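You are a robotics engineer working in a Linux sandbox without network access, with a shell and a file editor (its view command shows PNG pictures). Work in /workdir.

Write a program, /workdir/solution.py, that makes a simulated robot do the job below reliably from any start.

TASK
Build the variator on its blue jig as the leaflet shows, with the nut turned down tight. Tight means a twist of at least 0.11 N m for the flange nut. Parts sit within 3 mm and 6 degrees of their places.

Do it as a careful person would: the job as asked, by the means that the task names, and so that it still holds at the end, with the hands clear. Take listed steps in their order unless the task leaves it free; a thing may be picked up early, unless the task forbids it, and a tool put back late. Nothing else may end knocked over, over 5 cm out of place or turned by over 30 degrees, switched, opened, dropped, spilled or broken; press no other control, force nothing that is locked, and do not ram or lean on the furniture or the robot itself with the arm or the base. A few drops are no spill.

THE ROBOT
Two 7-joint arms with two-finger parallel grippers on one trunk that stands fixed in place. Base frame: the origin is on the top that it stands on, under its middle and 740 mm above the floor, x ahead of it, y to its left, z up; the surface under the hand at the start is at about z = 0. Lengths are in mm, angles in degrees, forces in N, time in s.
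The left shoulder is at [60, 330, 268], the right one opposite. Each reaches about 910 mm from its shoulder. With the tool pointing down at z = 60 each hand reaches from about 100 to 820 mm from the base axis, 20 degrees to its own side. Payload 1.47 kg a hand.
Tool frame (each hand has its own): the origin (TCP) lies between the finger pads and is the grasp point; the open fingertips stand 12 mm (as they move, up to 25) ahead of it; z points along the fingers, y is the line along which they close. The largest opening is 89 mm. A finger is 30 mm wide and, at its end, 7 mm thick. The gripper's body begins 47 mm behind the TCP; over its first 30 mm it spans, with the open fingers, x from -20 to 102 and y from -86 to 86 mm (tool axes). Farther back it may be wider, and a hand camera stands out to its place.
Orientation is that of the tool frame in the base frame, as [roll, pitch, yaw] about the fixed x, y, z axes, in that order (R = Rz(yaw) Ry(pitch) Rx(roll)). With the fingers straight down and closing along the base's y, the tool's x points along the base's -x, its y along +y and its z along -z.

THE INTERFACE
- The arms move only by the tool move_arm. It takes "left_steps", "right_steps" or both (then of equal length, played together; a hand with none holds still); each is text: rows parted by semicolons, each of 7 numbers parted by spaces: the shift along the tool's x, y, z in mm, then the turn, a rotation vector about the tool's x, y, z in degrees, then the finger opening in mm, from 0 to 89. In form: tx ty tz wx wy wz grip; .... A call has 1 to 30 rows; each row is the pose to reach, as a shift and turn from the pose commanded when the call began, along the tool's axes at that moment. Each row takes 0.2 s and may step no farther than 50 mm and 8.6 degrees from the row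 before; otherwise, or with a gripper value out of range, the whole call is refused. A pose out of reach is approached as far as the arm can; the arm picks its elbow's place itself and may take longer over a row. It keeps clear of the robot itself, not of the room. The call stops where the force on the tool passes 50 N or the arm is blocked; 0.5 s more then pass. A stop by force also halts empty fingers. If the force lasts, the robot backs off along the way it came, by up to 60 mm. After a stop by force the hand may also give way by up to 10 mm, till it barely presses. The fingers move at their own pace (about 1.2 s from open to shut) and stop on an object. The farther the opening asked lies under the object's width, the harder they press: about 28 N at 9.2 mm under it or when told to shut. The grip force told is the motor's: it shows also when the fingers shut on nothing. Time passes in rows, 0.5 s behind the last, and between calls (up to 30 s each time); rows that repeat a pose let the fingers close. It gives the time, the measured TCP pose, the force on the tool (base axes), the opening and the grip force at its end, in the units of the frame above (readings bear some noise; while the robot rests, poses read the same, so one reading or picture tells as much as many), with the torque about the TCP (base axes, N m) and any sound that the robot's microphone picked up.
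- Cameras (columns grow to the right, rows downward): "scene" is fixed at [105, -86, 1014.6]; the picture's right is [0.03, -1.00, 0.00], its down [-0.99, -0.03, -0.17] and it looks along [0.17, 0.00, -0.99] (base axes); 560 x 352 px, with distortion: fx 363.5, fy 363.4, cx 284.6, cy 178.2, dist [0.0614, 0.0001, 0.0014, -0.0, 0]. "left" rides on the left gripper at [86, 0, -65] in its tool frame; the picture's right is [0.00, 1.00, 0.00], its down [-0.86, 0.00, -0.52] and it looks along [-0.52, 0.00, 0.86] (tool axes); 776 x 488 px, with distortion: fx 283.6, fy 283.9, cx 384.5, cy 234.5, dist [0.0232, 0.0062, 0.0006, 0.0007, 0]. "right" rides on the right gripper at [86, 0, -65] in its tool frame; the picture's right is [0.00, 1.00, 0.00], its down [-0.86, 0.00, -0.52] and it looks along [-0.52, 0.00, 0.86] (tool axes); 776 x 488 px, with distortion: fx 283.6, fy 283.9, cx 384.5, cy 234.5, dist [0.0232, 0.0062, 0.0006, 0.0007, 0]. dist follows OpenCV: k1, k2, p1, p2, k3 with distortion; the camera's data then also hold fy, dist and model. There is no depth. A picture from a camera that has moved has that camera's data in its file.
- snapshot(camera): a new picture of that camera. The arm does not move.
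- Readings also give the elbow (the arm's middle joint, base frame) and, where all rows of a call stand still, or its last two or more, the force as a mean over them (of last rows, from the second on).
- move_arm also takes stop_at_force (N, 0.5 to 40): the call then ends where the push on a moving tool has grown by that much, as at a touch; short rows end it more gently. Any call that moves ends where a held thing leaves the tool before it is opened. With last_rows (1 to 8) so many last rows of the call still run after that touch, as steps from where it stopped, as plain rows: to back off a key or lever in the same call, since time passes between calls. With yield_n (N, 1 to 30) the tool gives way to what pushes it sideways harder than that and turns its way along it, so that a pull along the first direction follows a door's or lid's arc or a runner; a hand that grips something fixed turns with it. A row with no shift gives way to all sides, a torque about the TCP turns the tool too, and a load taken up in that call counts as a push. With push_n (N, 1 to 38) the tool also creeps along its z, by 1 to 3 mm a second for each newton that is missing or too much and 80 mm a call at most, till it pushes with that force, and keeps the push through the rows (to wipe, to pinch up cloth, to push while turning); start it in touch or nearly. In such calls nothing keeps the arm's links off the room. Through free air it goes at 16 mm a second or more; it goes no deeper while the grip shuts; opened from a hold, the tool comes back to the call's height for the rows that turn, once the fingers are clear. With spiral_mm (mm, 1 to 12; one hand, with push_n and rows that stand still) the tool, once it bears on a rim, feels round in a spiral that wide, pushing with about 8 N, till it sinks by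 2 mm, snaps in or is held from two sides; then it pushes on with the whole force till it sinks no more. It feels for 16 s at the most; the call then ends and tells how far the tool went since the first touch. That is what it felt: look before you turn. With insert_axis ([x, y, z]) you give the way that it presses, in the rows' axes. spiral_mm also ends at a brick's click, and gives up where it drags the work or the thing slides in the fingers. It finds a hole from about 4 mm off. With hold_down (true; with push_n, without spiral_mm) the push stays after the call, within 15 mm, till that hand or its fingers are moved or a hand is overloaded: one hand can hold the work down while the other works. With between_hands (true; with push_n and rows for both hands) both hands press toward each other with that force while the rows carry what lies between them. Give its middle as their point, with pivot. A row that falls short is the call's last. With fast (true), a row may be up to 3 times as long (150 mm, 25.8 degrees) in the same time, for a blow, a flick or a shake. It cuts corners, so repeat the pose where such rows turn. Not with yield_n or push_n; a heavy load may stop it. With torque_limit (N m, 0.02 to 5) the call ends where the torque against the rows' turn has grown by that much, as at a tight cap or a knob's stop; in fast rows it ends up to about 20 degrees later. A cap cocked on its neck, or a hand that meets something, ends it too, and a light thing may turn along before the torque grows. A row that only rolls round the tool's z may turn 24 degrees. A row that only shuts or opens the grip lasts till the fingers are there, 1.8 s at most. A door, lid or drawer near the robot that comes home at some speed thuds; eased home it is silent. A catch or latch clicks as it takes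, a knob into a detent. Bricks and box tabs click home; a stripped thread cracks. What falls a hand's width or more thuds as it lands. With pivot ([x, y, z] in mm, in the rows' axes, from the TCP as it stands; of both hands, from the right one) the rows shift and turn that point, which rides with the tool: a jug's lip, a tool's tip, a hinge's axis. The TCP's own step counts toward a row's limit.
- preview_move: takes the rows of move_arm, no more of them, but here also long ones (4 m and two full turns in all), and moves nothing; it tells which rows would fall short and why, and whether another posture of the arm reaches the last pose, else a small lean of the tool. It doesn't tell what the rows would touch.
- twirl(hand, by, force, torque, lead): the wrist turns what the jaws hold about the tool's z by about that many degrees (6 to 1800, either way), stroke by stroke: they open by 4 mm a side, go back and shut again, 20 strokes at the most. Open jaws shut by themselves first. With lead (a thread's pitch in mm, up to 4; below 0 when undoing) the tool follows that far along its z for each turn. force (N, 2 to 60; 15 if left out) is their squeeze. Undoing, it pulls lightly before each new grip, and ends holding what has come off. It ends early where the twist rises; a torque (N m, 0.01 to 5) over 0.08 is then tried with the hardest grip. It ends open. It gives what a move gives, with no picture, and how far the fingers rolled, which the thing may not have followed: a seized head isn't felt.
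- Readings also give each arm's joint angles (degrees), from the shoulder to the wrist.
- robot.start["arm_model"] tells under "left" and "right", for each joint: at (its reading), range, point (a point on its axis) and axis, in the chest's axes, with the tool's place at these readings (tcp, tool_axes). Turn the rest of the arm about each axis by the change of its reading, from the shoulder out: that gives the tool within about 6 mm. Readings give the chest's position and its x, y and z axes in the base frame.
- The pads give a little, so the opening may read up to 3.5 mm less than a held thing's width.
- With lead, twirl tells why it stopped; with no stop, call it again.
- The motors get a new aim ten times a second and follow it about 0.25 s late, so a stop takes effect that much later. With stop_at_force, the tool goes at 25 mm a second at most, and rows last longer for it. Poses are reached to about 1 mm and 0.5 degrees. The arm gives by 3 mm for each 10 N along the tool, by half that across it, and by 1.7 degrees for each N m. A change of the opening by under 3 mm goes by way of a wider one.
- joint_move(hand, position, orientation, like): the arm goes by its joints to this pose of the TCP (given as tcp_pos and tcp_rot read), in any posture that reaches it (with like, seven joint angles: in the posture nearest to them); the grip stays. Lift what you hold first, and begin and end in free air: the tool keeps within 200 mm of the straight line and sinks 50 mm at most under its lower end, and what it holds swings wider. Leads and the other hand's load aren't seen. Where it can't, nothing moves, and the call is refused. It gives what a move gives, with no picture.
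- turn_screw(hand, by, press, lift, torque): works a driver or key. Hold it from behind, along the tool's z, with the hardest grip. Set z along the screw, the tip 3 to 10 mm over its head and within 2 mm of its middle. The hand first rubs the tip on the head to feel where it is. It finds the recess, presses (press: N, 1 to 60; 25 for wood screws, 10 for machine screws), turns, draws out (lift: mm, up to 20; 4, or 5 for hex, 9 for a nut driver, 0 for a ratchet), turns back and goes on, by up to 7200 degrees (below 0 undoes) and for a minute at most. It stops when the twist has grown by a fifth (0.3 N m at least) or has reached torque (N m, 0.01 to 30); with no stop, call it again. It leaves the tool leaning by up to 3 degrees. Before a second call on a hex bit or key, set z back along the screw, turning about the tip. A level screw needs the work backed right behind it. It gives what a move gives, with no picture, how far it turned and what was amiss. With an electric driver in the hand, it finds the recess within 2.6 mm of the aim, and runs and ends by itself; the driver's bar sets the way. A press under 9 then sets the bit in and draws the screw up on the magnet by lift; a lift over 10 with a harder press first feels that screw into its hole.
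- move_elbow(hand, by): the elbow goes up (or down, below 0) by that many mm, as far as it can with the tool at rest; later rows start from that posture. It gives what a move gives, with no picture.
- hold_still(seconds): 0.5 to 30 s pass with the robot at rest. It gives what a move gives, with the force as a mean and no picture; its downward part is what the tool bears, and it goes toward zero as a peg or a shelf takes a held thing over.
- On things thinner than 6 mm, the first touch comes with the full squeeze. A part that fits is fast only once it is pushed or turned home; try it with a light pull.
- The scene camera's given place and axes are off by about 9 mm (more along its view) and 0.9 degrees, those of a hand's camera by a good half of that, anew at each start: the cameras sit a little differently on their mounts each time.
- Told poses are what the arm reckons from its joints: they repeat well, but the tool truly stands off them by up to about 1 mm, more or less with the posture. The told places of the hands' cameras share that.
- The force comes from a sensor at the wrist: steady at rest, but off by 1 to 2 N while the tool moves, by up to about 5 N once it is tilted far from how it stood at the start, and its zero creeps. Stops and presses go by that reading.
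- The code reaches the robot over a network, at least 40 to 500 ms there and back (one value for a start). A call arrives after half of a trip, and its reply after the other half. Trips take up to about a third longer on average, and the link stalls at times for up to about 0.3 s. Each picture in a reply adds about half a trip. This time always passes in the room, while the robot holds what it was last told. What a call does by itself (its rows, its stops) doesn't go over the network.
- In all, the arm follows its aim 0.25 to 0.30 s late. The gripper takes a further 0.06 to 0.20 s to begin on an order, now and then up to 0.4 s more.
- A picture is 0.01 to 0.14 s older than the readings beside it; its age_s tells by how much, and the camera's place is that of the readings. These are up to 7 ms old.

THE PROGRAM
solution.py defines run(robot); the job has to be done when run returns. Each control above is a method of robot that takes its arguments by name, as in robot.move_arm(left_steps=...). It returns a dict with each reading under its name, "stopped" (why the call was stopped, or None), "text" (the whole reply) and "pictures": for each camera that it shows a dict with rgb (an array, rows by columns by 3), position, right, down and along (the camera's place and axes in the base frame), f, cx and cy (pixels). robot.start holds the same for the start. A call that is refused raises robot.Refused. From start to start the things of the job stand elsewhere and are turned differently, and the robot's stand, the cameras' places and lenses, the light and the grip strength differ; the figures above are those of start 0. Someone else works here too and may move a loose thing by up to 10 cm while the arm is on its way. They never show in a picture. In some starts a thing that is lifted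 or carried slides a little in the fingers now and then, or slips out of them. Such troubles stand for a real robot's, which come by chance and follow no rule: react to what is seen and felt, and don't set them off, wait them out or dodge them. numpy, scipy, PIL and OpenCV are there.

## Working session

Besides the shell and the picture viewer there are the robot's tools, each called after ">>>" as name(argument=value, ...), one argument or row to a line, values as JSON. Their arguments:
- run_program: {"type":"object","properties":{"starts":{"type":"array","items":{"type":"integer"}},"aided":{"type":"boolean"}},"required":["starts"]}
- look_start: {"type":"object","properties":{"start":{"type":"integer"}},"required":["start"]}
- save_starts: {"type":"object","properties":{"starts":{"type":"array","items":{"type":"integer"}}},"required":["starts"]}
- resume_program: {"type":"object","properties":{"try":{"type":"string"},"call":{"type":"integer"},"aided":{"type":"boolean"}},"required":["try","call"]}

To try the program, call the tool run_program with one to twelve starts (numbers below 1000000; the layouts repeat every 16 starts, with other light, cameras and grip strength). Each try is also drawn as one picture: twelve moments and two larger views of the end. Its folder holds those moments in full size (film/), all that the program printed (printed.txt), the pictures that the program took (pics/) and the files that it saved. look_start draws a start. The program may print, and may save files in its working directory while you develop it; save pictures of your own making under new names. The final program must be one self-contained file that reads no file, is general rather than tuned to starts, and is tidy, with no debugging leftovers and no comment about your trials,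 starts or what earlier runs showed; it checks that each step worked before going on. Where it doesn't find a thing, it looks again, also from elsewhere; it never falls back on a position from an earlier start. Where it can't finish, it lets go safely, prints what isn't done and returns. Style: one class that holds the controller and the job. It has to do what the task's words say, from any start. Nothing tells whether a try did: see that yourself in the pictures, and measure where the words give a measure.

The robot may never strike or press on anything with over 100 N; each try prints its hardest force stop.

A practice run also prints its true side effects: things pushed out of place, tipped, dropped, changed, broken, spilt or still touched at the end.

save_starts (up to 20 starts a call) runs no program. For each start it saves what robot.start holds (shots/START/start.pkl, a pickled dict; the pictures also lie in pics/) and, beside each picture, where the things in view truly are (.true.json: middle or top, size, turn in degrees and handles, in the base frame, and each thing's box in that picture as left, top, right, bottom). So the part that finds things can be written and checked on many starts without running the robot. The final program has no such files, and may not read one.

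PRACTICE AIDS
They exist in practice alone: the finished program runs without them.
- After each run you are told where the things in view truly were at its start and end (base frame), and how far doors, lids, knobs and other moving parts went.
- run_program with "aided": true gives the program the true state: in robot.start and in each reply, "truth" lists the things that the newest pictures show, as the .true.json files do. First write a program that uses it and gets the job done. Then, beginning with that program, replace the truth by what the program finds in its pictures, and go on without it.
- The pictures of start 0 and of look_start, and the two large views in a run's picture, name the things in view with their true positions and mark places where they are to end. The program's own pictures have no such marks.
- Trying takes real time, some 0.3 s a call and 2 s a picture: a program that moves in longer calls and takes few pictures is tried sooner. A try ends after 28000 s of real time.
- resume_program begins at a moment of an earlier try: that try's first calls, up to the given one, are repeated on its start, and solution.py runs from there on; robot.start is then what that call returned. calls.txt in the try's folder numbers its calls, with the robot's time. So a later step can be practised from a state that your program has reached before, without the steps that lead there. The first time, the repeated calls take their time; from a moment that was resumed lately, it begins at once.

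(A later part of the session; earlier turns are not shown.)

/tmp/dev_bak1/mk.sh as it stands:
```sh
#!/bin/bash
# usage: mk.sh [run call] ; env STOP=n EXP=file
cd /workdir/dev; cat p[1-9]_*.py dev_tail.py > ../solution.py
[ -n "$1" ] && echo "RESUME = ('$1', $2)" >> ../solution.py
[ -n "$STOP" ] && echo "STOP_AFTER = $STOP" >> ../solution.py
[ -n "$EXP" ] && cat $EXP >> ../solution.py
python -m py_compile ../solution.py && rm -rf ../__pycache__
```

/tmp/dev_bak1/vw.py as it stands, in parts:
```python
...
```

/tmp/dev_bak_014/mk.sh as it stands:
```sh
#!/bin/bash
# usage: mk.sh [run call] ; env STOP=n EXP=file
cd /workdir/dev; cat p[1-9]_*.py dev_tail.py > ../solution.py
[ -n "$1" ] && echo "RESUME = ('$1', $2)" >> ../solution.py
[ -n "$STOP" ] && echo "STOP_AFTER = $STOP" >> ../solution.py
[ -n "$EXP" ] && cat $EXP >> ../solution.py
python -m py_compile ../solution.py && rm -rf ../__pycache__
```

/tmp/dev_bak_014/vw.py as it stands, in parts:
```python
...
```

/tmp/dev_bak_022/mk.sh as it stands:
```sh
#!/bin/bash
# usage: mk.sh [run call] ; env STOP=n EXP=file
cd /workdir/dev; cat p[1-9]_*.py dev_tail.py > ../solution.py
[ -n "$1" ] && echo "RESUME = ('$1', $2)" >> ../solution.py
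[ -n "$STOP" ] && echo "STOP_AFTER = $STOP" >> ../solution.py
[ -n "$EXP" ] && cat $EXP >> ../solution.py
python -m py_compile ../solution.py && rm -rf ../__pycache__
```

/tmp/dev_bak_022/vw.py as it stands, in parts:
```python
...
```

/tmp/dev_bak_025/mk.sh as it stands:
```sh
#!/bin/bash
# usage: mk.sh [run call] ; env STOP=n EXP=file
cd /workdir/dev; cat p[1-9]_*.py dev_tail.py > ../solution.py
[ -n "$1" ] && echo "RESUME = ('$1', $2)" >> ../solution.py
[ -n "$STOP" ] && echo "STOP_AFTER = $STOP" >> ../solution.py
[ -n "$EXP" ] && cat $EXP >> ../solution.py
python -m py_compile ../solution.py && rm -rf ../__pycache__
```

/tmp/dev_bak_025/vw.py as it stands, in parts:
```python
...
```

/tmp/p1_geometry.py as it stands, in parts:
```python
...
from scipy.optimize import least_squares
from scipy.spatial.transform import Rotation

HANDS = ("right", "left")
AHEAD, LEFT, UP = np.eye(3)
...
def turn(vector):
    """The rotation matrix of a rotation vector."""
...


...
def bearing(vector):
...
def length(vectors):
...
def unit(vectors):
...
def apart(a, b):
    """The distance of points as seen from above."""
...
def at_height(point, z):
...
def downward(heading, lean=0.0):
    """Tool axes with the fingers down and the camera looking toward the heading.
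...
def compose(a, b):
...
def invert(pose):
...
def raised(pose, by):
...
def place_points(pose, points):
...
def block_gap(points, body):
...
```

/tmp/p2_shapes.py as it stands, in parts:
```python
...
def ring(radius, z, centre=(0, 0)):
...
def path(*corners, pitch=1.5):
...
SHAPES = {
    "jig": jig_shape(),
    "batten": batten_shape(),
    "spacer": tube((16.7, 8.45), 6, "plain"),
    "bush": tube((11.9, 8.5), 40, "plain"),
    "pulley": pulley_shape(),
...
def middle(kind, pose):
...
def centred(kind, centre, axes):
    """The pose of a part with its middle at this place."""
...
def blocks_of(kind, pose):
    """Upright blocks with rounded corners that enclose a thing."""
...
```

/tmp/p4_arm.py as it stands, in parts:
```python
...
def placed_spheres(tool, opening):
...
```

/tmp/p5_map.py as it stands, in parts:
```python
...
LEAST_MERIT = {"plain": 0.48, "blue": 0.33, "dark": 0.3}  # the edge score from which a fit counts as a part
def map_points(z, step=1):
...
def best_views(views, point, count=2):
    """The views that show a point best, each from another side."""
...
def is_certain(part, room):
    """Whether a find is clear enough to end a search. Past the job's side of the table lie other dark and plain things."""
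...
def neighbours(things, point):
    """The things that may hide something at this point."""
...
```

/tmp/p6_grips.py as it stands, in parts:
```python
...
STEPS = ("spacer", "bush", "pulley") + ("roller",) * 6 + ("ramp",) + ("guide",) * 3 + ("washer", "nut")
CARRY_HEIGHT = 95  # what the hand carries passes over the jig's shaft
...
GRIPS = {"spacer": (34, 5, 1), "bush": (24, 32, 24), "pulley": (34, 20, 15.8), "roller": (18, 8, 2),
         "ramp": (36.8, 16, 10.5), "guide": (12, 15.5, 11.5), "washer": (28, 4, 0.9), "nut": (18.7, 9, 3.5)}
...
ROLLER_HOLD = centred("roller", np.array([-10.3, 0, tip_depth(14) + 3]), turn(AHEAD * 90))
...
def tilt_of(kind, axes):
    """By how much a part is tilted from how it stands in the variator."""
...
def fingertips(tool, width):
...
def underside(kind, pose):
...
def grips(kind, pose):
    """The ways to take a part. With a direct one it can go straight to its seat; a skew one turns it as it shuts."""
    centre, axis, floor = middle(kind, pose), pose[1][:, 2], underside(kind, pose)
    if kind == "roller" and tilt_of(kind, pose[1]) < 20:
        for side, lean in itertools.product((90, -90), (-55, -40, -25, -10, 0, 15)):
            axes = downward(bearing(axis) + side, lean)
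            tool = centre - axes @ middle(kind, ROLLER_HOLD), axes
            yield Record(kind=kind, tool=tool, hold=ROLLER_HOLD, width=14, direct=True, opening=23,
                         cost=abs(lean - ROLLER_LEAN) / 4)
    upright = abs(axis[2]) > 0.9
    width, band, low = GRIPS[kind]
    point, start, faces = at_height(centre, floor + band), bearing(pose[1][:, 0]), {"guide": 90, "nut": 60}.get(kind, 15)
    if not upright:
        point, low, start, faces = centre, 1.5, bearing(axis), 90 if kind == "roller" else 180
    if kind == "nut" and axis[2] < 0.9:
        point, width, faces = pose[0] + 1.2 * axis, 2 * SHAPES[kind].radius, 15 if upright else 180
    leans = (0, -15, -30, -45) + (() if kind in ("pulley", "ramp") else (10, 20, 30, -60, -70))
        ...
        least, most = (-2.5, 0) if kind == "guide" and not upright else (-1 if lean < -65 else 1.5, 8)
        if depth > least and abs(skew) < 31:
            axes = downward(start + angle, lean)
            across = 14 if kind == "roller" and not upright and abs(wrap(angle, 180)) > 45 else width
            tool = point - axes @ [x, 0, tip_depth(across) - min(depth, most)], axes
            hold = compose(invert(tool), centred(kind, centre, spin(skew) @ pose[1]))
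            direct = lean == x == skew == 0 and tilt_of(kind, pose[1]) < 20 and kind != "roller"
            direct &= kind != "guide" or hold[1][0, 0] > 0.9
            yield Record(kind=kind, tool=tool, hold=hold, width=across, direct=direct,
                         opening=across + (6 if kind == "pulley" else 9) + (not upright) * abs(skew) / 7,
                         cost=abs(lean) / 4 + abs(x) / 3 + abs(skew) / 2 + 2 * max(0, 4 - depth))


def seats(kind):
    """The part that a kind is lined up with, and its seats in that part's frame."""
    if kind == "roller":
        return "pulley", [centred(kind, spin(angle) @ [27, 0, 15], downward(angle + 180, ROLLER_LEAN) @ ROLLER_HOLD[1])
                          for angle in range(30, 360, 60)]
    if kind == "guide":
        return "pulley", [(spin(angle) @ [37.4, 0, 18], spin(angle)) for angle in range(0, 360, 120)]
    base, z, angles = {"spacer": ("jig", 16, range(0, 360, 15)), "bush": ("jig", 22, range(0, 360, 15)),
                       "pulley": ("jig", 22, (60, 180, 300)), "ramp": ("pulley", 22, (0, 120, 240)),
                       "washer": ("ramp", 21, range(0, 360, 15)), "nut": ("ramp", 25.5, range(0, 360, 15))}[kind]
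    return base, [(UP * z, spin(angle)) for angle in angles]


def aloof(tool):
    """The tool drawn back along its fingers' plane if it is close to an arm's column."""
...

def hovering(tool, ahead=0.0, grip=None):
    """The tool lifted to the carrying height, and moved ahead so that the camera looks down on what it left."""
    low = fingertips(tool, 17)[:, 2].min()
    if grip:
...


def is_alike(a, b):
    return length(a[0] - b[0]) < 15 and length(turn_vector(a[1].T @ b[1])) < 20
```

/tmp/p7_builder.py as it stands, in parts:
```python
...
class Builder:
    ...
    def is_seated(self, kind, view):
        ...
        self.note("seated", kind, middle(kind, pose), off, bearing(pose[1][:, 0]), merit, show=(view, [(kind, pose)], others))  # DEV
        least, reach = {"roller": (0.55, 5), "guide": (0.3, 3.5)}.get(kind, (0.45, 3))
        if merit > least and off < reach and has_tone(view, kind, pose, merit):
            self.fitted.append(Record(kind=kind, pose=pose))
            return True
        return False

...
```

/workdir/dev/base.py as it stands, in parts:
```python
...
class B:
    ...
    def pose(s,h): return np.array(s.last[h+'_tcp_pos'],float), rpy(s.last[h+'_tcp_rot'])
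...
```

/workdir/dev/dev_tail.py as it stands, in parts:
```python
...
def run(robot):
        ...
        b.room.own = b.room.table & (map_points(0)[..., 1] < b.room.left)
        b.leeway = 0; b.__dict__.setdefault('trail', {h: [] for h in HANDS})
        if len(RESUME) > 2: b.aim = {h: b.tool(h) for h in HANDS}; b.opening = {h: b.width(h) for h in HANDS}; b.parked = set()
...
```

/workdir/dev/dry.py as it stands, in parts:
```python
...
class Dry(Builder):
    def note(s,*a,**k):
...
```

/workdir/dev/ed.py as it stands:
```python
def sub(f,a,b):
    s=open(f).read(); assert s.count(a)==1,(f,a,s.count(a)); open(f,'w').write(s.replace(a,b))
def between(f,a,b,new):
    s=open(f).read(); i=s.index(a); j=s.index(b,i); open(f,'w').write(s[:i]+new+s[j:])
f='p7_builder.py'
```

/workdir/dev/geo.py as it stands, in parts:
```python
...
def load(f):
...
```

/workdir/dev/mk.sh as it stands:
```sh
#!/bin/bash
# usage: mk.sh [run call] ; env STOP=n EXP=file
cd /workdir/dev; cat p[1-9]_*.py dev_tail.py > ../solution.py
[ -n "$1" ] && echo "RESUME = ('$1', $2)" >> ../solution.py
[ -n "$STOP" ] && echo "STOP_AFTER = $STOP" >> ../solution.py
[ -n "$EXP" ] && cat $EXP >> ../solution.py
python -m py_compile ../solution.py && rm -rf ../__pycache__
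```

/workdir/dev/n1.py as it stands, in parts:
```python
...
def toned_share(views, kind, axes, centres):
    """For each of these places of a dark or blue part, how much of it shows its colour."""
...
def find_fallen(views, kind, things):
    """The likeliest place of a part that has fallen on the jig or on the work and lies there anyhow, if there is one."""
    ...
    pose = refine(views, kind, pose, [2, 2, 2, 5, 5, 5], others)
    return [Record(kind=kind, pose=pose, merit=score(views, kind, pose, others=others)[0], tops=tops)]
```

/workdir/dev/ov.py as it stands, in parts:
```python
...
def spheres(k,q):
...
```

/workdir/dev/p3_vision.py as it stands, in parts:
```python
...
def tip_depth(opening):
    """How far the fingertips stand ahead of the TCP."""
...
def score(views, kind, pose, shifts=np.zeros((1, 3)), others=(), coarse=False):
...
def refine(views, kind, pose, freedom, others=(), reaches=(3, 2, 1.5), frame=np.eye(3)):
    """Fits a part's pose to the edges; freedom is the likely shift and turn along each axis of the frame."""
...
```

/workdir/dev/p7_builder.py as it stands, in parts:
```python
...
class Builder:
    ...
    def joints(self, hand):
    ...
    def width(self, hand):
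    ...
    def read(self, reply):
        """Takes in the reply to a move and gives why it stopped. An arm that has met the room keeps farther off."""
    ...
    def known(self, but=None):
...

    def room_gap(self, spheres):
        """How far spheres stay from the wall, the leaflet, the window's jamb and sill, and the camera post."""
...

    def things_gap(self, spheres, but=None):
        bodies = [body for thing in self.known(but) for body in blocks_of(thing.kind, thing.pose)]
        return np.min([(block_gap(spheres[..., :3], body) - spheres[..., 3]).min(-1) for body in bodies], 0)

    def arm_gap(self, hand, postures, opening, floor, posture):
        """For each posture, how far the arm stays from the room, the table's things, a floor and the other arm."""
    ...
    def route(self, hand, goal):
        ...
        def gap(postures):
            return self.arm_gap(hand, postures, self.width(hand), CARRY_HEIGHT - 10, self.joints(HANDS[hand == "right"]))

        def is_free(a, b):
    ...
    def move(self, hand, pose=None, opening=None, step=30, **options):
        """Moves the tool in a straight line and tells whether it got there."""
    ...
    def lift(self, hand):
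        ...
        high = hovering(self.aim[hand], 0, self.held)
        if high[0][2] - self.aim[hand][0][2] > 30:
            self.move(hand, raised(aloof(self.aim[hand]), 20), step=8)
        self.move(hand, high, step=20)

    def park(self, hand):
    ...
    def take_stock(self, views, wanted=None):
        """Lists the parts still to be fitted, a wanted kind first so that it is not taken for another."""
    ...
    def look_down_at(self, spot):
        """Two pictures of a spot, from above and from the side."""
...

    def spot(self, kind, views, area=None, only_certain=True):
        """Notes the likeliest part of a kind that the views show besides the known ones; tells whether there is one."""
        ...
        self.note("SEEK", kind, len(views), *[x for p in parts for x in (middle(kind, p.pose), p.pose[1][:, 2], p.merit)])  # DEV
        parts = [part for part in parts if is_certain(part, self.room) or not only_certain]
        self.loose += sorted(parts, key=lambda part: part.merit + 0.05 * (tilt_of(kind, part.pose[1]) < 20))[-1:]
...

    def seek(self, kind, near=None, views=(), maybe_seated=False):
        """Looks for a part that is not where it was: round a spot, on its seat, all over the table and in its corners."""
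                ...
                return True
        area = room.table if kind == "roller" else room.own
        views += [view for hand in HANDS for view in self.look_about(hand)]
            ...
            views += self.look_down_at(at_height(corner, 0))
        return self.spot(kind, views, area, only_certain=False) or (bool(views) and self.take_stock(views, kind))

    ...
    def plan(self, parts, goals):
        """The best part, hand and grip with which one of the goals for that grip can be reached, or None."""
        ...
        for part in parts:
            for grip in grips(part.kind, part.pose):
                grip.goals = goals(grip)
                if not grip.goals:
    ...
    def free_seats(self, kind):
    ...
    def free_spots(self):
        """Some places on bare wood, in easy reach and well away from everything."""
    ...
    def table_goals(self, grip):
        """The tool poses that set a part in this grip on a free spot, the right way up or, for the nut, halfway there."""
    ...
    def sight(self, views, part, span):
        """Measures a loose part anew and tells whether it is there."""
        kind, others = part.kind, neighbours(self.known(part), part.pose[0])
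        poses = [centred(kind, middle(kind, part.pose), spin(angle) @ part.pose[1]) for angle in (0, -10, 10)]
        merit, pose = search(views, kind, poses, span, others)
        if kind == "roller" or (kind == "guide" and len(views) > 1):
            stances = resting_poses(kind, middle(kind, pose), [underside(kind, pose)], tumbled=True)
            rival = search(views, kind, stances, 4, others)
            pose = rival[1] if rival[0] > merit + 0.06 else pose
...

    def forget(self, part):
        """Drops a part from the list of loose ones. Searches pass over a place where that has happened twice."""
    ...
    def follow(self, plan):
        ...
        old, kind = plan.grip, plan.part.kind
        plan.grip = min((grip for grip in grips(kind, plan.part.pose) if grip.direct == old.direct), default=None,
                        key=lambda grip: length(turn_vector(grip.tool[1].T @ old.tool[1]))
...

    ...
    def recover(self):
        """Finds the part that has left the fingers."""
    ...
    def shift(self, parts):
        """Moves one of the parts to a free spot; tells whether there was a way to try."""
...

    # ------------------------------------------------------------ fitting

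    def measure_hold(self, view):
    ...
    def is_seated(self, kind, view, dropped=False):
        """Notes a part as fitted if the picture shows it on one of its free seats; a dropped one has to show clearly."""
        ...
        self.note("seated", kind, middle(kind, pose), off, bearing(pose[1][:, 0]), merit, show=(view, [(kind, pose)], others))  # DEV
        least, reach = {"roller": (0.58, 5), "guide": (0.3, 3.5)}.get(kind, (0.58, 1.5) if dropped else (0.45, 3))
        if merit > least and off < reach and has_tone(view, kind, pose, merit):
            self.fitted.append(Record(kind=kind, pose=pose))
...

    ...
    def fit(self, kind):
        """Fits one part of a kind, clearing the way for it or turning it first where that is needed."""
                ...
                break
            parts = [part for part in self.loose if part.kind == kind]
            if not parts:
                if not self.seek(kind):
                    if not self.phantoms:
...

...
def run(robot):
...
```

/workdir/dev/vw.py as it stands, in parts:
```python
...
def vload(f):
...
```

View /workdir/dev/a.png

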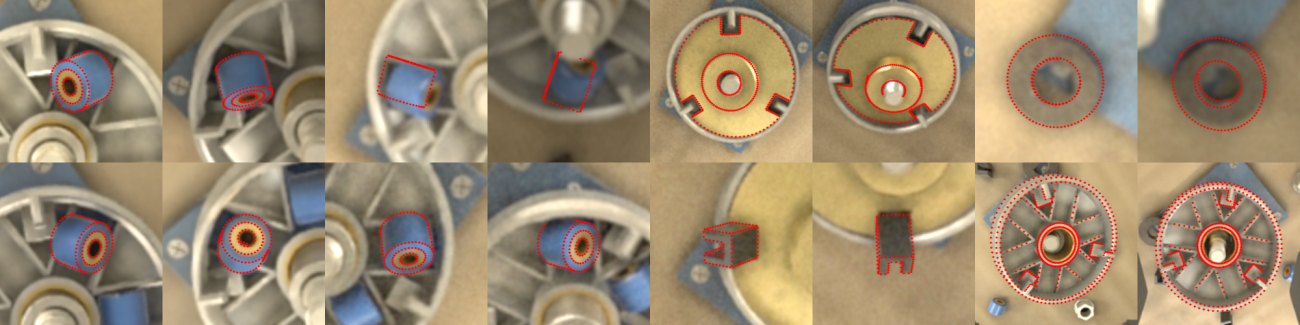

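```bash
cd /workdir/dev; python - <<'EOF'
from ed import *
import re
n=open('n1.py').read()
n=n.replace('''    return [Record(kind=kind, pose=pose, merit=score(views, kind, pose, others=others)[0], tops=tops)]
''','''    solid = KDTree(np.vstack([tops[tops[..., 2] > depth] - UP * depth for depth in range(0, 80, 2)]))
    return [Record(kind=kind, pose=pose, merit=score(views, kind, pose, others=others)[0], views=views, ground=solid,
                   top=place_points(pose, shape.edges[:, :3])[:, 2].max())]


def is_fallen(part):
    return hasattr(part, "ground")
''')
s=open('p5_map.py').read()
open('p5_map.py','w').write(s.rstrip('\n')+'\n\n\n# ---------------------------------------------------------------- parts that fall on the work\n\n'+n+'\n\n')
sub('p1_geometry.py','from scipy.spatial.transform','from scipy.spatial import KDTree\nfrom scipy.spatial.transform')
G='p6_grips.py'
sub(G,'''hold=ROLLER_HOLD, width=14, direct=True, opening=23,
''','''hold=ROLLER_HOLD, width=14, direct=True, opening=23, depth=0,
''')
sub(G,'''hold=hold, width=across, direct=direct,
''','''hold=hold, width=across, direct=direct, depth=min(depth, most),
''')
sub(G,'''def seats(kind):''','''def tilted_grips(kind, pose):
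    """The grips for a part that lies anyhow: those of the nearest stances, tilted along with it, and shallower ones."""
    centre, axis = middle(kind, pose), pose[1][:, 2]
    for tilt in np.degrees(np.arccos(np.clip(axis[2], -1, 1))) - np.array([0, 90, 180]):
        back = turn(unit(np.cross(UP, axis)) * tilt)
        for grip in grips(kind, centred(kind, centre, back.T @ pose[1])) if abs(tilt) < 55 else ():
            axes = back @ grip.tool[1]
            lean, roll = abs(axes[2, :2])
            for shy in np.arange(0, max(grip.depth - 1, 1), 3) if roll < 0.35 and axes[2, 2] < -0.7 else ():
                tool = centre + back @ (grip.tool[0] - centre) - shy * axes[:, 2], axes
                yield Record(kind=kind, tool=tool, hold=raised(grip.hold, shy), width=grip.width, direct=False,
                             opening=grip.opening, cost=grip.cost + 8 * lean + 30 * roll + 1.5 * shy)


def ways_to_take(part):
    return (tilted_grips if is_fallen(part) else grips)(part.kind, part.pose)


def seats(kind):''')
between(G,'def hovering(','def is_alike','')
F='p7_builder.py'
s=open(F).read(); s=re.sub(r'(?<![\w.])hovering\(','self.hovering(',s); open(F,'w').write(s)
sub(F,'''    def room_gap(self, spheres):''','''    def carry_height(self):
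        return max([CARRY_HEIGHT] + [part.top + 15 for part in self.loose if is_fallen(part)])

    def hovering(self, tool, ahead=0.0, grip=None):
        """The tool lifted to the carrying height, and moved ahead so that the camera looks down on what it left."""
        low = fingertips(tool, 17)[:, 2].min()
        if grip:
            low = min(low, underside(grip.kind, compose(tool, grip.hold)))
        return aloof((tool[0] + UP * (self.carry_height() - low) - unit(at_height(tool[1][:, 0], 0)) * ahead, tool[1]))

    def room_gap(self, spheres):''')
sub(F,'''        bodies = [body for thing in self.known(but) for body in blocks_of(thing.kind, thing.pose)]
        return np.min([(block_gap(spheres[..., :3], body) - spheres[..., 3]).min(-1) for body in bodies], 0)
''','''        """How far spheres stay from the other things; round a part that lies on the work, its true shape counts."""
        points, gaps, things = spheres[..., :3], [], self.known(but)
        if is_fallen(but):
            gaps, things = [but.ground.query(points)[0] - 0.5, points[..., 2] + 1], things[len(self.fitted):]
        gaps += [block_gap(points, body) for thing in things for body in blocks_of(thing.kind, thing.pose)]
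        return (np.min(gaps, 0) - spheres[..., 3]).min(-1)
''')
sub(F,'''            return self.arm_gap(hand, postures, self.width(hand), CARRY_HEIGHT - 10, self.joints(HANDS[hand == "right"]))
''','''            other = self.joints(HANDS[hand == "right"])
            return self.arm_gap(hand, postures, self.width(hand), self.carry_height() - 10, other)
''')
sub(F,'''        if high[0][2] - self.aim[hand][0][2] > 30:
            self.move(hand, raised(aloof(self.aim[hand]), 20), step=8)
        self.move(hand, high, step=20)
''','''        rise = high[0][2] - self.aim[hand][0][2]
        if rise > 30:
            self.move(hand, raised(aloof(self.aim[hand]), 20), step=8)
        self.move(hand, raised(high, max(0, -rise)), step=20)
''')
sub(F,'for grip in grips(part.kind, part.pose):\n                grip.goals','for grip in ways_to_take(part):\n                grip.goals')
sub(F,'min((grip for grip in grips(kind, plan.part.pose) if','min((grip for grip in ways_to_take(plan.part) if')
sub(F,'''        kind, others = part.kind, neighbours(self.known(part), part.pose[0])
        poses = [centred''','''        kind, others = part.kind, neighbours(self.known(part), part.pose[0])
        if is_fallen(part):
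            part.pose = refine(part.views[-2:] + views, kind, part.pose, [1, 1, 1, 5, 5, 5], others)
            self.note("sight", kind, middle(kind, part.pose), score(views[-1:], kind, part.pose, others=others)[0], show=(views[-1], [(kind, part.pose)], others))  # DEV
            return score(views[-1:], kind, part.pose, others=others)[0] > 0.7 * LEAST_MERIT[SHAPES[kind].tone]
        poses = [centred''')
between(F,'    def seek(self','''        area = room.table if''','''    def search_work(self, kind, views):
        """The part of this kind that may lie on the jig or on the work, unless that has led to nothing there before."""
        jig = self.fitted[0].pose[0]
        parts = find_fallen(best_views(views, at_height(jig, 40), 4), kind, self.fitted)
        self.note("FALLEN", kind, *[x for p in parts for x in (middle(kind, p.pose), p.pose[1][:, 2], p.merit, toned_share(p.views, kind, p.pose[1], middle(kind, p.pose)[None]))], show=(parts[0].views[0], [(kind, parts[0].pose)], ()) if parts else None)  # DEV
        return [part for part in parts if part.merit > LEAST_MERIT[SHAPES[kind].tone]
                and sum(is_fallen(old) and apart(old.pose[0], part.pose[0]) < 20 for old in self.phantoms) < 4]

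    def is_askew(self, part):
        """Whether a part that lies on the work is off all of its free seats."""
        if part.kind != STEPS[len(self.fitted) - 1] or part.kind == "nut":
            return True
        base, places = self.free_seats(part.kind)
        off = min(length(middle(part.kind, part.pose) - middle(part.kind, compose(base.pose, place))) for place in places)
        return off > 3 or tilt_of(part.kind, part.pose[1]) > (20 if part.kind == "roller" else 10)

    def seek(self, kind, near=None, views=(), maybe_seated=False):
        """Looks for a part that is not where it was: round a spot, on the work, all over the table and in its corners."""
        views, room = list(views), self.room
        if near is not None:
            distance = apart(map_points(0), near)
            if self.spot(kind, views, distance < 120):
                return True
            views += self.look_down_at(near)
            if self.spot(kind, views, distance < 200):
                return True
        above = self.look_down_at(self.fitted[0].pose[0])
        fallen = self.search_work(kind, views + above) if above else []
        if fallen and is_certain(fallen[0], room) and self.is_askew(fallen[0]):
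            self.loose += fallen
            return True
        if maybe_seated and kind == STEPS[len(self.fitted) - 1] and kind != "nut":
            if any(self.is_seated(kind, view, True) for view in above):
                return True
''')
sub(F,'''        return self.spot(kind, views, area, only_certain=False) or (bool(views) and self.take_stock(views, kind))''',
'''        return self.spot(kind, views, area, False, fallen) or (bool(views) and self.take_stock(views, kind))''')
sub(F,'''    def spot(self, kind, views, area=None, only_certain=True):''','''    def spot(self, kind, views, area=None, only_certain=True, rivals=()):''')
sub(F,'''        parts = [part for part in parts if is_certain(part, self.room) or not only_certain]''','''        parts = [part for part in parts + list(rivals) if is_certain(part, self.room) or not only_certain]''')
sub(F,'''            parts = [part for part in self.loose if part.kind == kind]
            if not parts:
                if not self.seek(kind):''','''            parts, fallen = [part for part in self.loose if part.kind == kind], list(filter(is_fallen, self.loose))
            if fallen:
                self.salvage(fallen[0])
            elif not parts:
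                if not self.seek(kind):''')
sub(F,'''    # ------------------------------------------------------------ fitting
''','''    def salvage(self, part):
        """Takes a fallen part off the work and sets it on the table. If that fails it may have moved, and is sought anew."""
        self.shift([part])
        if any(other is part for other in self.loose):
            self.forget(part)
            self.seek(part.kind, part.pose[0])

    # ------------------------------------------------------------ fitting
''')
EOF
grep -n "maybe_seated\|self.seek(" p7_builder.py; grep -n hovering dry.py x*.py | head
```

```text
333:    def seek(self, kind, near=None, views=(), maybe_seated=False):
348:        if maybe_seated and kind == STEPS[len(self.fitted) - 1] and kind != "nut":
514:                    self.seek(part.kind, part.pose[0], [view])
557:        self.seek(part.kind, part.pose[0])
578:        self.seek(kind, near, maybe_seated=True)
613:            self.seek(held.kind, pose[0])
630:            self.seek(part.kind, part.pose[0])
757:                self.seek(kind, jig, views)
800:                if not self.seek(kind):
x4.py:15:        b.move(plan.hand,hovering(g.tool,0,b.held),stop_at_force=6); b.move(plan.hand,g.tool,stop_at_force=4); b.let_go(14)
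x7.py:9:            pose=hovering(goal.tool,0,held) if self.rng.random()<.6 else self.aim[hand]
```

```bash
cd /workdir/dev; python - <<'EOF'
from ed import *
F='p7_builder.py'
sub(F,'def seek(self, kind, near=None, views=(), maybe_seated=False):','def seek(self, kind, near=None, views=()):')
sub(F,'''        if maybe_seated and kind == STEPS[len(self.fitted) - 1] and kind != "nut":
            if any(self.is_seated(kind, view, True) for view in above):
                return True
''','''        if self.may_sit(kind) and any(self.is_seated(kind, view, dropped=True) for view in above):
            return True
''')
sub(F,'self.seek(kind, near, maybe_seated=True)','self.seek(kind, near)')
sub(F,'''    def is_askew(self, part):
        """Whether a part that lies on the work is off all of its free seats."""
        if part.kind != STEPS[len(self.fitted) - 1] or part.kind == "nut":
''','''    def may_sit(self, kind):
        """Whether a part of this kind can have fallen into its seat."""
        return kind == STEPS[len(self.fitted) - 1] and kind != "nut"

    def is_askew(self, part):
        """Whether a part that lies on the work is off all of its free seats."""
        if not self.may_sit(part.kind):
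''')
sub(F,'''        least, reach = {"roller": (0.58, 5), "guide": (0.3, 3.5)}.get(kind, (0.58, 1.5) if dropped else (0.45, 3))
        if merit > least and off < reach and''','''        least, reach = {"roller": (0.55, 5), "guide": (0.3, 3.5)}.get(kind, (0.45, 3))
        if dropped:
            least, reach = min(least + 0.15, 0.6), reach / 2
        if merit > least and off < reach and''')
sub('dev_tail.py','b.leeway = 0;','b.leeway = 0; b.jams = [];')
EOF
cat > x8.py <<'EOF'
def EXPERIMENT(b):
    kind=STEPS[len(b.fitted)-1]; hand=min(HANDS,key=lambda h:apart(b.tool(h)[0],b.fitted[0].pose[0]))
    gone=min((p for p in b.loose if p.kind==kind),key=lambda p:apart(p.pose[0],TAKEN)); b.loose=[p for p in b.loose if p is not gone]
    b.held=Record(kind=kind,hand=hand,width=GRIPS[kind][0]); n=len(b.fitted)
    b.recover()
    if len(b.fitted)==n: b.fit(kind)
    b.look_down_at(b.fitted[0].pose[0])
EOF
cd ..; for x in 82:223 84:277 94:191 90:235 90:806 91:112 92:186; do s=${x%:*}; n=${x#*:}; echo "== $x $(awk -v n=$n '$1<=n && $3=="checkpoint"' runs/037_start$s/log.txt | tail -1 | cut -c1-40) $(awk -v n=$n '$1<=n && $3=="PLAN"' runs/037_start$s/log.txt | tail -1 | cut -c1-90)"; done
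```

```text
== 82:223 200 374s checkpoint 3 200 374s PLAN roller seat_goals right 8.00 [485.40 -307.37 39.16] -147.63 -25.00
== 84:277 176 334s checkpoint 4 257 485s PLAN roller seat_goals right 14.60 [274.63 -180.70 33.84] -156.97 15.00
== 94:191 172 340s checkpoint 3 172 340s PLAN roller seat_goals left 8.34 [350.95 60.33 39.16] 99.34 -25.00
== 90:235 215 429s checkpoint 7 215 429s PLAN roller seat_goals left 17.53 [260.80 -202.69 39.16] 74.94 -25.00
== 90:806 787 1333s checkpoint 11 787 1333s PLAN guide seat_goals left 13.17 [502.32 27.71 36.94] 4.50 -0.00
== 91:112 92 174s checkpoint 2 92 174s PLAN pulley seat_goals right 28.43 [182.79 172.12 40.64] -99.56 -0.00
== 92:186 165 349s checkpoint 2 165 349s PLAN pulley seat_goals left 11.17 [294.01 259.79 40.64] -174.06 -0.00
```

```bash
cd /workdir/dev; (cat x8.py; echo "TAKEN=(485,-307)") > x8a.py; EXP=x8a.py ./mk.sh 037_start82 200,223
```

```text
(no output)
```

>>> resume_program(
  try="037_start82",
  call=223,
  aided=true,
)

```text
start 82: the program ran to its end; ended at 731 s after 149 calls; force stops 0; side effects: none; picture: runs/039_start82/film.png
truly, at the start (base frame, mm): spacer ring middle [163.0, 148.0, 3.0], turned 108.0 degrees; pulley bush middle [411.0, -86.0, 20.0], turned -126.0 degrees; pulley half middle [278.0, 126.0, 17.0], turned -92.0 degrees; ramp plate middle [320.0, 258.0, 11.0], turned -140.0 degrees; roller weight middle [339.0, 4.0, 17.0], turned -27.0 degrees; roller weight middle [470.0, -220.0, 9.0], turned -55.0 degrees; roller weight middle [333.0, -198.0, 9.0], turned -4.0 degrees; roller weight middle [322.0, -372.0, 9.0], turned 65.0 degrees; roller weight middle [261.0, -161.0, 9.0], turned -10.0 degrees; roller weight middle [488.0, -305.0, 9.0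], turned 36.0 degrees; slide guide middle [482.0, -94.0, 9.0], turned 138.0 degrees; slide guide middle [369.0, -227.0, 9.0], turned 22.0 degrees; slide guide middle [380.0, 39.0, 9.0], turned -163.0 degrees; thick washer middle [415.0, -202.0, 2.0], turned -92.0 degrees; flange nut middle [175.0, -146.0, 7.0], turned 1.0 degrees; grooved batten middle [340.0, -280.0, 7.0], turned -90.0 degrees
truly, at the end (base frame, mm): pulley bush middle [300.0, -45.0, 42.0], turned -80.0 degrees; pulley half middle [300.0, -46.0, 39.0], turned -90.0 degrees; ramp plate middle [320.0, 258.0, 11.0], turned -140.0 degrees; roller weight middle [421.0, 175.0, 9.0], turned 0.0 degrees; roller weight middle [299.0, -19.0, 37.0], turned 90.0 degrees; roller weight middle [333.0, -198.0, 9.0], turned -4.0 degrees; roller weight middle [322.0, -372.0, 9.0], turned 65.0 degrees; roller weight middle [261.0, -161.0, 9.0], turned -10.0 degrees; roller weight middle [328.0, -30.0, 41.0], turned 13.0 degrees; slide guide middle [482.0, -94.0, 9.0], turned 138.0 degrees; slide guide middle [369.0, -227.0, 9.0], turned 22.0 degrees; slide guide middle [380.0, 39.0, 9.0], turned -163.0 degrees; thick washer middle [415.0, -202.0, 2.0], turned -92.0 degrees; flange nut middle [175.0, -146.0, 7.0], turned 1.0 degrees; grooved batten middle [340.0, -280.0, 7.0], turned -90.0 degrees; short spark plug middle [420.0, 395.0, 45.0], turned -90.0 degrees
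223 412s LOST roller [321.20 -34.90 134.50] 2.40
225 415s SEEK roller 0
231 423s SEEK roller 2
236 435s FALLEN roller [325.66 -30.63 42.15] [-0.68 0.20 0.70] 0.73 [0.70]
236 435s SEEK roller 0
240 448s SEEK roller 2
245 460s FALLEN roller [325.86 -30.65 42.85] [-0.68 0.19 0.71] 0.73 [0.72]
245 460s SEEK roller 0
249 474s SEEK roller 2
254 484s FALLEN roller [325.90 -31.02 43.29] [-0.69 0.19 0.70] 0.73 [0.72]
254 484s SEEK roller 0
258 498s SEEK roller 2
262 508s FALLEN roller [325.68 -30.77 43.08] [-0.68 0.19 0.71] 0.74 [0.72]
262 508s SEEK roller 0
266 521s SEEK roller 2
271 532s FALLEN roller [325.73 -30.93 43.36] [-0.68 0.20 0.70] 0.74 [0.70]
295 582s SEEK roller 10
324 637s SEEK roller 20
355 704s JAM roller
fitted 4 t 730.2 calls 372 MB 426
```

```bash
cd /workdir/dev; cat > t55.py <<'EOF'
from vw import *
def mk(run,state,ns,kind):
    s=int(run.split('start')[1])
    b=Builder.__new__(Builder); b.__dict__.update(pickle.load(open('/workdir/runs/%s/state_%d.pk'%(run,state),'rb')))
    b.reading=pickle.load(open('/workdir/shots/%d/start.pkl'%(s%16),'rb')); b.note=lambda *a,**k:print(*a); b.jams=[]; b.failed=[]
    V=[vload('/workdir/runs/%s/v_%04d.pk'%(run,n)) for n in ns]; b.fitted=V[0].fitted; b.loose=V[0].loose; b.held=None
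    f='/tmp/fallen_%s_%d.pk'%(run,ns[0])
    if not os.path.exists(f): pickle.dump(find_fallen(V,kind,b.fitted)[0],open(f,'wb'))
    p=pickle.load(open(f,'rb')); b.loose.append(p); b.spots=b.free_spots(); return b,p
CASES=[('037_start82',200,(228,230,232,235),'roller'),('037_start84',176,(282,284,286,289),'roller'),('037_start90',215,(240,242,244,246),'roller'),('037_start90',787,(811,813),'guide'),('037_start91',92,(117,119),'pulley'),('037_start92',165,(191,193),'pulley'),('037_start91',92,(64,66),'spacer')]
if __name__=='__main__':
  for c in CASES[int(sys.argv[1])::2]:
    b,p=mk(*c); t=time.time(); G=list(ways_to_take(p)); R=[]
    for g in G: R.append((b.things_gap(placed_spheres(g.tool,g.opening),p),g))
    R.sort(key=lambda r:-r[0]); ok=[g for x,g in R if x>0.3]
    print(c,middle(p.kind,p.pose),p.pose[1][:,2],len(G),'free',len(ok),'with goals',sum(bool(b.table_goals(g)) for g in ok),'%.0fs'%(time.time()-t))
    for x,g in R[:4]: print('   gap %.1f head %.0f lean %.0f roll %.0f w %.0f'%(x,bearing(-g.tool[1][:,0]),np.degrees(np.arcsin(-g.tool[1][2,0])),np.degrees(np.arcsin(g.tool[1][2,1])),g.width),middle(p.kind,g.hold),'cost %.0f'%g.cost,len(b.table_goals(g)))
EOF
export OMP_NUM_THREADS=1; (python t55.py 0 > o0.txt & python t55.py 1 > o1.txt; wait); cat o0.txt o1.txt
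```

```text
('037_start82', 200, (228, 230, 232, 235), 'roller') [325.81 -30.87  43.25] [-0.69  0.2   0.7 ] 508 free 0 with goals 0 1s
   gap -2.1 head -42 lean -10 roll -20 w 18 [12.5  -0.   24.29] cost 47 15
   gap -2.1 head 138 lean 10 roll 20 w 18 [-12.5    0.    24.29] cost 47 15
   gap -2.1 head -46 lean -19 roll -20 w 18 [12.5  -0.   24.43] cost 46 15
   gap -2.2 head 132 lean 24 roll 20 w 18 [-12.5    0.    24.41] cost 46 15
('037_start90', 215, (240, 242, 244, 246), 'roller') [275.08 -64.38  41.26] [-0.42  0.55  0.72] 346 free 0 with goals 0 0s
   gap -0.7 head -62 lean -27 roll 17 w 18 [-9.94 -0.   24.78] cost 39 15
   gap -1.1 head -62 lean -27 roll 17 w 18 [-13.44  -0.    23.84] cost 43 15
   gap -1.4 head -86 lean 39 roll 17 w 18 [12.5 -0.  23.5] cost 23 0
   gap -1.4 head 94 lean -39 roll -17 w 18 [-12.5   0.   23.5] cost 23 15
('037_start91', 92, (117, 119), 'pulley') [302.75 -49.37  67.8 ] [ 0.18 -0.25  0.95] 318 free 318 with goals 318 1s
   gap 13.2 head -51 lean -18 roll 1 w 34 [ 9.    0.   27.14] cost 10 15
   gap 13.2 head 129 lean 18 roll -1 w 34 [-9.   -0.   27.14] cost 10 15
   gap 13.0 head -51 lean -18 roll 1 w 34 [ 0.   -0.   27.14] cost 7 15
   gap 13.0 head 129 lean 18 roll -1 w 34 [ 0.   -0.   27.14] cost 7 15
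('037_start91', 92, (64, 66), 'spacer') [335.33  13.01   9.45] [ 0.03  0.01 -1.  ] 327 free 83 with goals 83 1s
   gap 6.8 head 63 lean -44 roll -1 w 34 [-13.91  -0.    23.1 ] cost 23 15
   gap 6.7 head -116 lean -1 roll 1 w 34 [-12.5    0.    22.84] cost 5 15
   gap 6.7 head 48 lean -43 roll -1 w 34 [-13.91  -0.    23.1 ] cost 23 15
   gap 6.7 head -116 lean -16 roll 1 w 34 [-13.02   0.    23.3 ] cost 12 15
('037_start84', 176, (282, 284, 286, 289), 'roller') [324.13 -29.85  41.37] [ 0.33 -0.59  0.74] 346 free 0 with goals 0 0s
   gap -3.1 head -95 lean -37 roll -18 w 18 [-12.5   0.   23.5] cost 23 15
   gap -3.1 head 85 lean 37 roll 18 w 18 [12.5 -0.  23.5] cost 23 0
   gap -3.2 head 106 lean -16 roll -11 w 18 [12.5 -0.  24.3] cost 36 15
   gap -3.2 head -74 lean 16 roll 11 w 18 [-12.5   0.   24.3] cost 36 15
('037_start90', 787, (811, 813), 'guide') [333.61 -20.97  57.88] [-0.35 -0.38 -0.86] 577 free 555 with goals 555 2s
   gap 10.7 head 50 lean -11 roll 1 w 12 [11.33 -0.   29.83] cost 27 15
   gap 10.6 head -147 lean 30 roll 6 w 12 [12.5   0.   31.24] cost 16 15
   gap 10.6 head 33 lean -30 roll -6 w 12 [-12.5    0.    31.24] cost 16 15
   gap 10.5 head -130 lean 16 roll -1 w 12 [-1.76  0.   30.01] cost 23 15
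('037_start92', 165, (191, 193), 'pulley') [295.33 -46.09  73.74] [-0.31 -0.02  0.95] 318 free 318 with goals 318 1s
   gap 14.3 head 17 lean 18 roll -4 w 34 [-12.5   -0.    27.14] cost 13 15
   gap 14.3 head -163 lean -18 roll 4 w 34 [12.5   0.   27.14] cost 13 15
   gap 14.2 head 33 lean 16 roll -8 w 34 [-12.5    0.    27.14] cost 15 15
   gap 14.2 head -147 lean -16 roll 8 w 34 [12.5  -0.   27.14] cost 15 15
```

```bash
cd /workdir/dev; python - <<'EOF'
from ed import *
between('p6_grips.py','def tilted_grips','def ways_to_take','''def tilted_grips(kind, pose):
    """The grips for a part that lies anyhow: those of the nearest stances, tilted along with it, and shallower ones."""
    centre, axis = middle(kind, pose), pose[1][:, 2]
    slides, play = ((0, 2.5, 5), 5) if kind == "roller" else ((0,), 7)  # there is little room in the pulley
    for tilt in np.degrees(np.arccos(np.clip(axis[2], -1, 1))) - np.array([0, 90, 180]):
        back = turn(unit(np.cross(UP, axis)) * tilt)
        for grip in grips(kind, centred(kind, centre, back.T @ pose[1])) if abs(tilt) < 60 else ():
            axes = back @ grip.tool[1]
            lean, roll = abs(axes[2, :2])
            if roll > 0.4 or axes[2, 2] > -0.7:
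                continue
            for shy, slide in itertools.product(np.arange(0, max(grip.depth - 1, 1), 2), slides):
                offset = slide * np.sign(axis[2]) * axis - shy * axes[:, 2]
                offset -= axes[:, 1] * (offset @ axes[:, 1])
                yield Record(kind=kind, tool=(centre + back @ (grip.tool[0] - centre) + offset, axes), direct=False,
                             hold=(grip.hold[0] - offset @ axes, grip.hold[1]), width=grip.width,
                             opening=grip.width + play, cost=grip.cost + 8 * lean + 30 * roll + 1.5 * (shy + slide))


''')
EOF
sed -i 's/CASES\[int(sys.argv\[1\])::2\]/CASES[:3][int(sys.argv[1])::2]/; s/R\[:4\]/R[:7]/' t55.py
export OMP_NUM_THREADS=1; (python t55.py 0 > o0.txt & python t55.py 1 > o1.txt; wait); cat o0.txt o1.txt
```

```text
('037_start82', 200, (228, 230, 232, 235), 'roller') [325.81 -30.87  43.25] [-0.69  0.2   0.7 ] 2190 free 0 with goals 0 4s
   gap -1.3 head 175 lean -28 roll -20 w 18 [-7.52  0.   28.13] cost 63 15
   gap -1.4 head 175 lean -28 roll -20 w 18 [-12.5  -0.   21.5] cost 57 15
   gap -1.5 head 22 lean -37 roll 20 w 18 [-9.  0. 24.] cost 42 15
   gap -1.5 head -158 lean 37 roll -20 w 18 [ 9.  0. 24.] cost 42 15
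   gap -1.5 head 175 lean -28 roll -20 w 18 [-12.5  -0.   23.5] cost 60 15
   gap -1.6 head 175 lean -28 roll -20 w 18 [-11.02  -0.    27.57] cost 67 15
   gap -1.7 head -158 lean 37 roll -20 w 18 [11.17  0.   24.  ] cost 46 15
('037_start90', 215, (240, 242, 244, 246), 'roller') [275.08 -64.38  41.26] [-0.42  0.55  0.72] 2040 free 0 with goals 0 2s
   gap -1.4 head 133 lean -24 roll -11 w 18 [-7.35 -0.   28.59] cost 50 15
   gap -1.6 head -35 lean -34 roll 11 w 18 [-17.26   0.    23.57] cost 34 15
   gap -1.7 head -18 lean -30 roll 21 w 18 [-16.76  -0.    23.48] cost 46 15
   gap -1.7 head 133 lean -24 roll -11 w 18 [-7.35 -0.   26.59] cost 47 15
   gap -1.8 head 133 lean -24 roll -11 w 18 [-8.17 -0.   26.33] cost 47 15
   gap -1.8 head 138 lean -26 roll -21 w 18 [-11.02  -0.    27.57] cost 67 15
   gap -1.9 head -62 lean -27 roll 17 w 18 [-14.64  -0.    26.49] cost 46 15
('037_start84', 176, (282, 284, 286, 289), 'roller') [324.13 -29.85  41.37] [ 0.33 -0.59  0.74] 2040 free 0 with goals 0 3s
   gap -3.0 head -87 lean 13 roll 22 w 18 [-10.63   0.    25.38] cost 52 15
   gap -3.0 head 93 lean -13 roll -22 w 18 [10.63 -0.   25.38] cost 52 15
   gap -3.1 head 142 lean -7 roll -21 w 18 [-16.74   0.    27.76] cost 41 15
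   gap -3.1 head 109 lean -29 roll 18 w 18 [-15.79  -0.    24.69] cost 48 15
   gap -3.1 head 109 lean -29 roll 18 w 18 [-13.44  -0.    23.84] cost 44 15
   gap -3.1 head -91 lean -27 roll -18 w 18 [-7.96 -0.   29.55] cost 30 15
   gap -3.2 head 154 lean -31 roll 22 w 18 [-16.76   0.    23.5 ] cost 47 15
```

```bash
cd /workdir/dev; python - <<'EOF'
from ed import *
G='p6_grips.py'
between(G,'def tilted_grips','def seats','''def pinches(kind, pose):
    """The ways to take a part that lies anyhow: the pads have to meet it, or its hub, at nearly opposite points."""
    shape, (width, band, low) = SHAPES[kind], GRIPS[kind]
    hub = shape.radius > 20
    points = place_points(pose, (ring(width / 2, band) if hub else shape.edges)[:, :3])
    centre, body = points.mean(0), place_points(pose, shape.edges[:, :3])
    for heading, lean in itertools.product(range(0, 360, 10), (0, -15, -30, -45, 15, 30)):
        axes = downward(heading, lean)
        local = (points - centre) @ axes
        ends = [local[side * local[:, 1] > (side * local[:, 1]).max() - 0.4] for side in (1, -1)]
        pairs = np.stack(np.broadcast_arrays(ends[0][:, None], ends[1]), 2).reshape(-1, 2, 3)
        across, slant = np.ptp(local[:, 1]), length((pairs[:, 0] - pairs[:, 1])[:, ::2])
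        for x, depth in itertools.product(range(-18, 19, 3), range(-4, 7, 2)):
            bite = np.minimum(15 - abs(pairs[..., 0] + x), depth - pairs[..., 2]).min(1)
            cost = np.where((bite > 1) & (slant < 0.4 * across), 2 * slant + 4 * np.maximum(0, 4 - bite), np.inf).min()
            tool = centre + axes @ [-x, pairs[0, :, 1].mean(), depth - tip_depth(across)], axes
            if cost < np.inf and not (hub and (abs(axes[:, 2] @ pose[1][:, 2]) < 0.98 or x or depth > 4)):
                yield Record(kind=kind, tool=tool, hold=compose(invert(tool), pose), width=across, direct=False,
                             opening=across + 5, cost=cost + abs(lean) / 4 + abs(x) / 3)


def ways_to_take(part):
    return (pinches if is_fallen(part) else grips)(part.kind, part.pose)


''')
sub(G,''' opening=23, depth=0,''',''' opening=23,''')
sub(G,''' direct=direct, depth=min(depth, most),''',''' direct=direct,''')
EOF
sed -i 's/CASES\[:3\]/CASES/; s/R\[:7\]/R[:4]/' t55.py
export OMP_NUM_THREADS=1; (python t55.py 0 > o0.txt & python t55.py 1 > o1.txt; wait); cat o0.txt o1.txt
```

```text
('037_start82', 200, (228, 230, 232, 235), 'roller') [325.81 -30.87  43.25] [-0.69  0.2   0.7 ] 4931 free 0 with goals 0 6s
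   gap -2.2 head 40 lean -15 roll 0 w 23 [-12.    -0.07  25.42] cost 21 15
   gap -2.2 head -140 lean 15 roll 0 w 23 [12.    0.07 25.42] cost 21 15
   gap -2.3 head 40 lean -0 roll 0 w 23 [-9.   -0.07 23.42] cost 10 0
   gap -2.3 head -140 lean -0 roll 0 w 23 [ 9.    0.07 23.42] cost 10 0
('037_start90', 215, (240, 242, 244, 246), 'roller') [275.08 -64.38  41.26] [-0.42  0.55  0.72] 4694 free 0 with goals 0 4s
   gap -1.5 head 100 lean -0 roll 0 w 21 [-12.    -0.17  21.45] cost 28 15
   gap -1.5 head 100 lean -0 roll 0 w 21 [-12.    -0.17  19.45] cost 28 15
   gap -1.5 head -80 lean -0 roll 0 w 21 [12.    0.17 21.45] cost 28 15
   gap -1.5 head -80 lean -0 roll 0 w 21 [12.    0.17 19.45] cost 28 15
('037_start91', 92, (117, 119), 'pulley') [302.75 -49.37  67.8 ] [ 0.18 -0.25  0.95] 20 free 20 with goals 16 0s
   gap 12.6 head -60 lean -15 roll 0 w 34 [ 0.16 -0.11 26.34] cost 15 15
   gap 12.6 head 120 lean 15 roll 0 w 34 [-0.16  0.11 26.34] cost 15 15
   gap 11.8 head 130 lean 15 roll 0 w 34 [-0.16 -0.08 26.34] cost 15 15
   gap 11.8 head -50 lean -15 roll 0 w 34 [ 0.16  0.08 26.34] cost 15 15
('037_start91', 92, (64, 66), 'spacer') [335.33  13.01   9.45] [ 0.03  0.01 -1.  ] 11092 free 2244 with goals 2177 15s
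   gap 9.3 head 60 lean -45 roll 0 w 34 [-12.    -0.01  26.88] cost 25 15
   gap 9.0 head 60 lean -45 roll 0 w 34 [-9.   -0.01 26.88] cost 24 15
   gap 8.8 head -120 lean 30 roll 0 w 34 [ 9.    0.01 26.88] cost 21 15
   gap 8.8 head 60 lean -30 roll 0 w 34 [-9.   -0.01 26.88] cost 21 15
('037_start84', 176, (282, 284, 286, 289), 'roller') [324.13 -29.85  41.37] [ 0.33 -0.59  0.74] 5385 free 0 with goals 0 6s
   gap -2.3 head 40 lean -30 roll 0 w 23 [-15.    -0.07  19.42] cost 22 0
   gap -2.3 head -140 lean 30 roll 0 w 23 [15.    0.07 19.42] cost 22 0
   gap -2.3 head -120 lean -30 roll 0 w 23 [-12.     0.15  23.42] cost 24 15
   gap -2.3 head 60 lean 30 roll 0 w 23 [12.   -0.15 23.42] cost 24 0
('037_start90', 787, (811, 813), 'guide') [333.61 -20.97  57.88] [-0.35 -0.38 -0.86] 526 free 0 with goals 0 1s
   gap -0.5 head -10 lean -0 roll 0 w 22 [12.19 -0.   21.29] cost 30 0
   gap -0.5 head 170 lean -0 roll 0 w 22 [-12.19  -0.    21.29] cost 30 0
   gap -0.5 head 160 lean -45 roll 0 w 22 [-12.     0.    21.22] cost 40 0
   gap -0.5 head 160 lean -30 roll 0 w 22 [-12.06   0.    21.23] cost 34 0
('037_start92', 165, (191, 193), 'pulley') [295.33 -46.09  73.74] [-0.31 -0.02  0.95] 18 free 18 with goals 16 0s
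   gap 13.3 head 20 lean 15 roll 0 w 34 [-0.15 -0.37 24.33] cost 15 15
   gap 13.3 head -160 lean -15 roll 0 w 34 [ 0.15  0.37 24.33] cost 15 15
   gap 12.9 head 10 lean 15 roll 0 w 34 [-0.18 -0.11 26.33] cost 15 15
   gap 12.9 head -170 lean -15 roll 0 w 34 [ 0.18  0.11 26.33] cost 15 15
```

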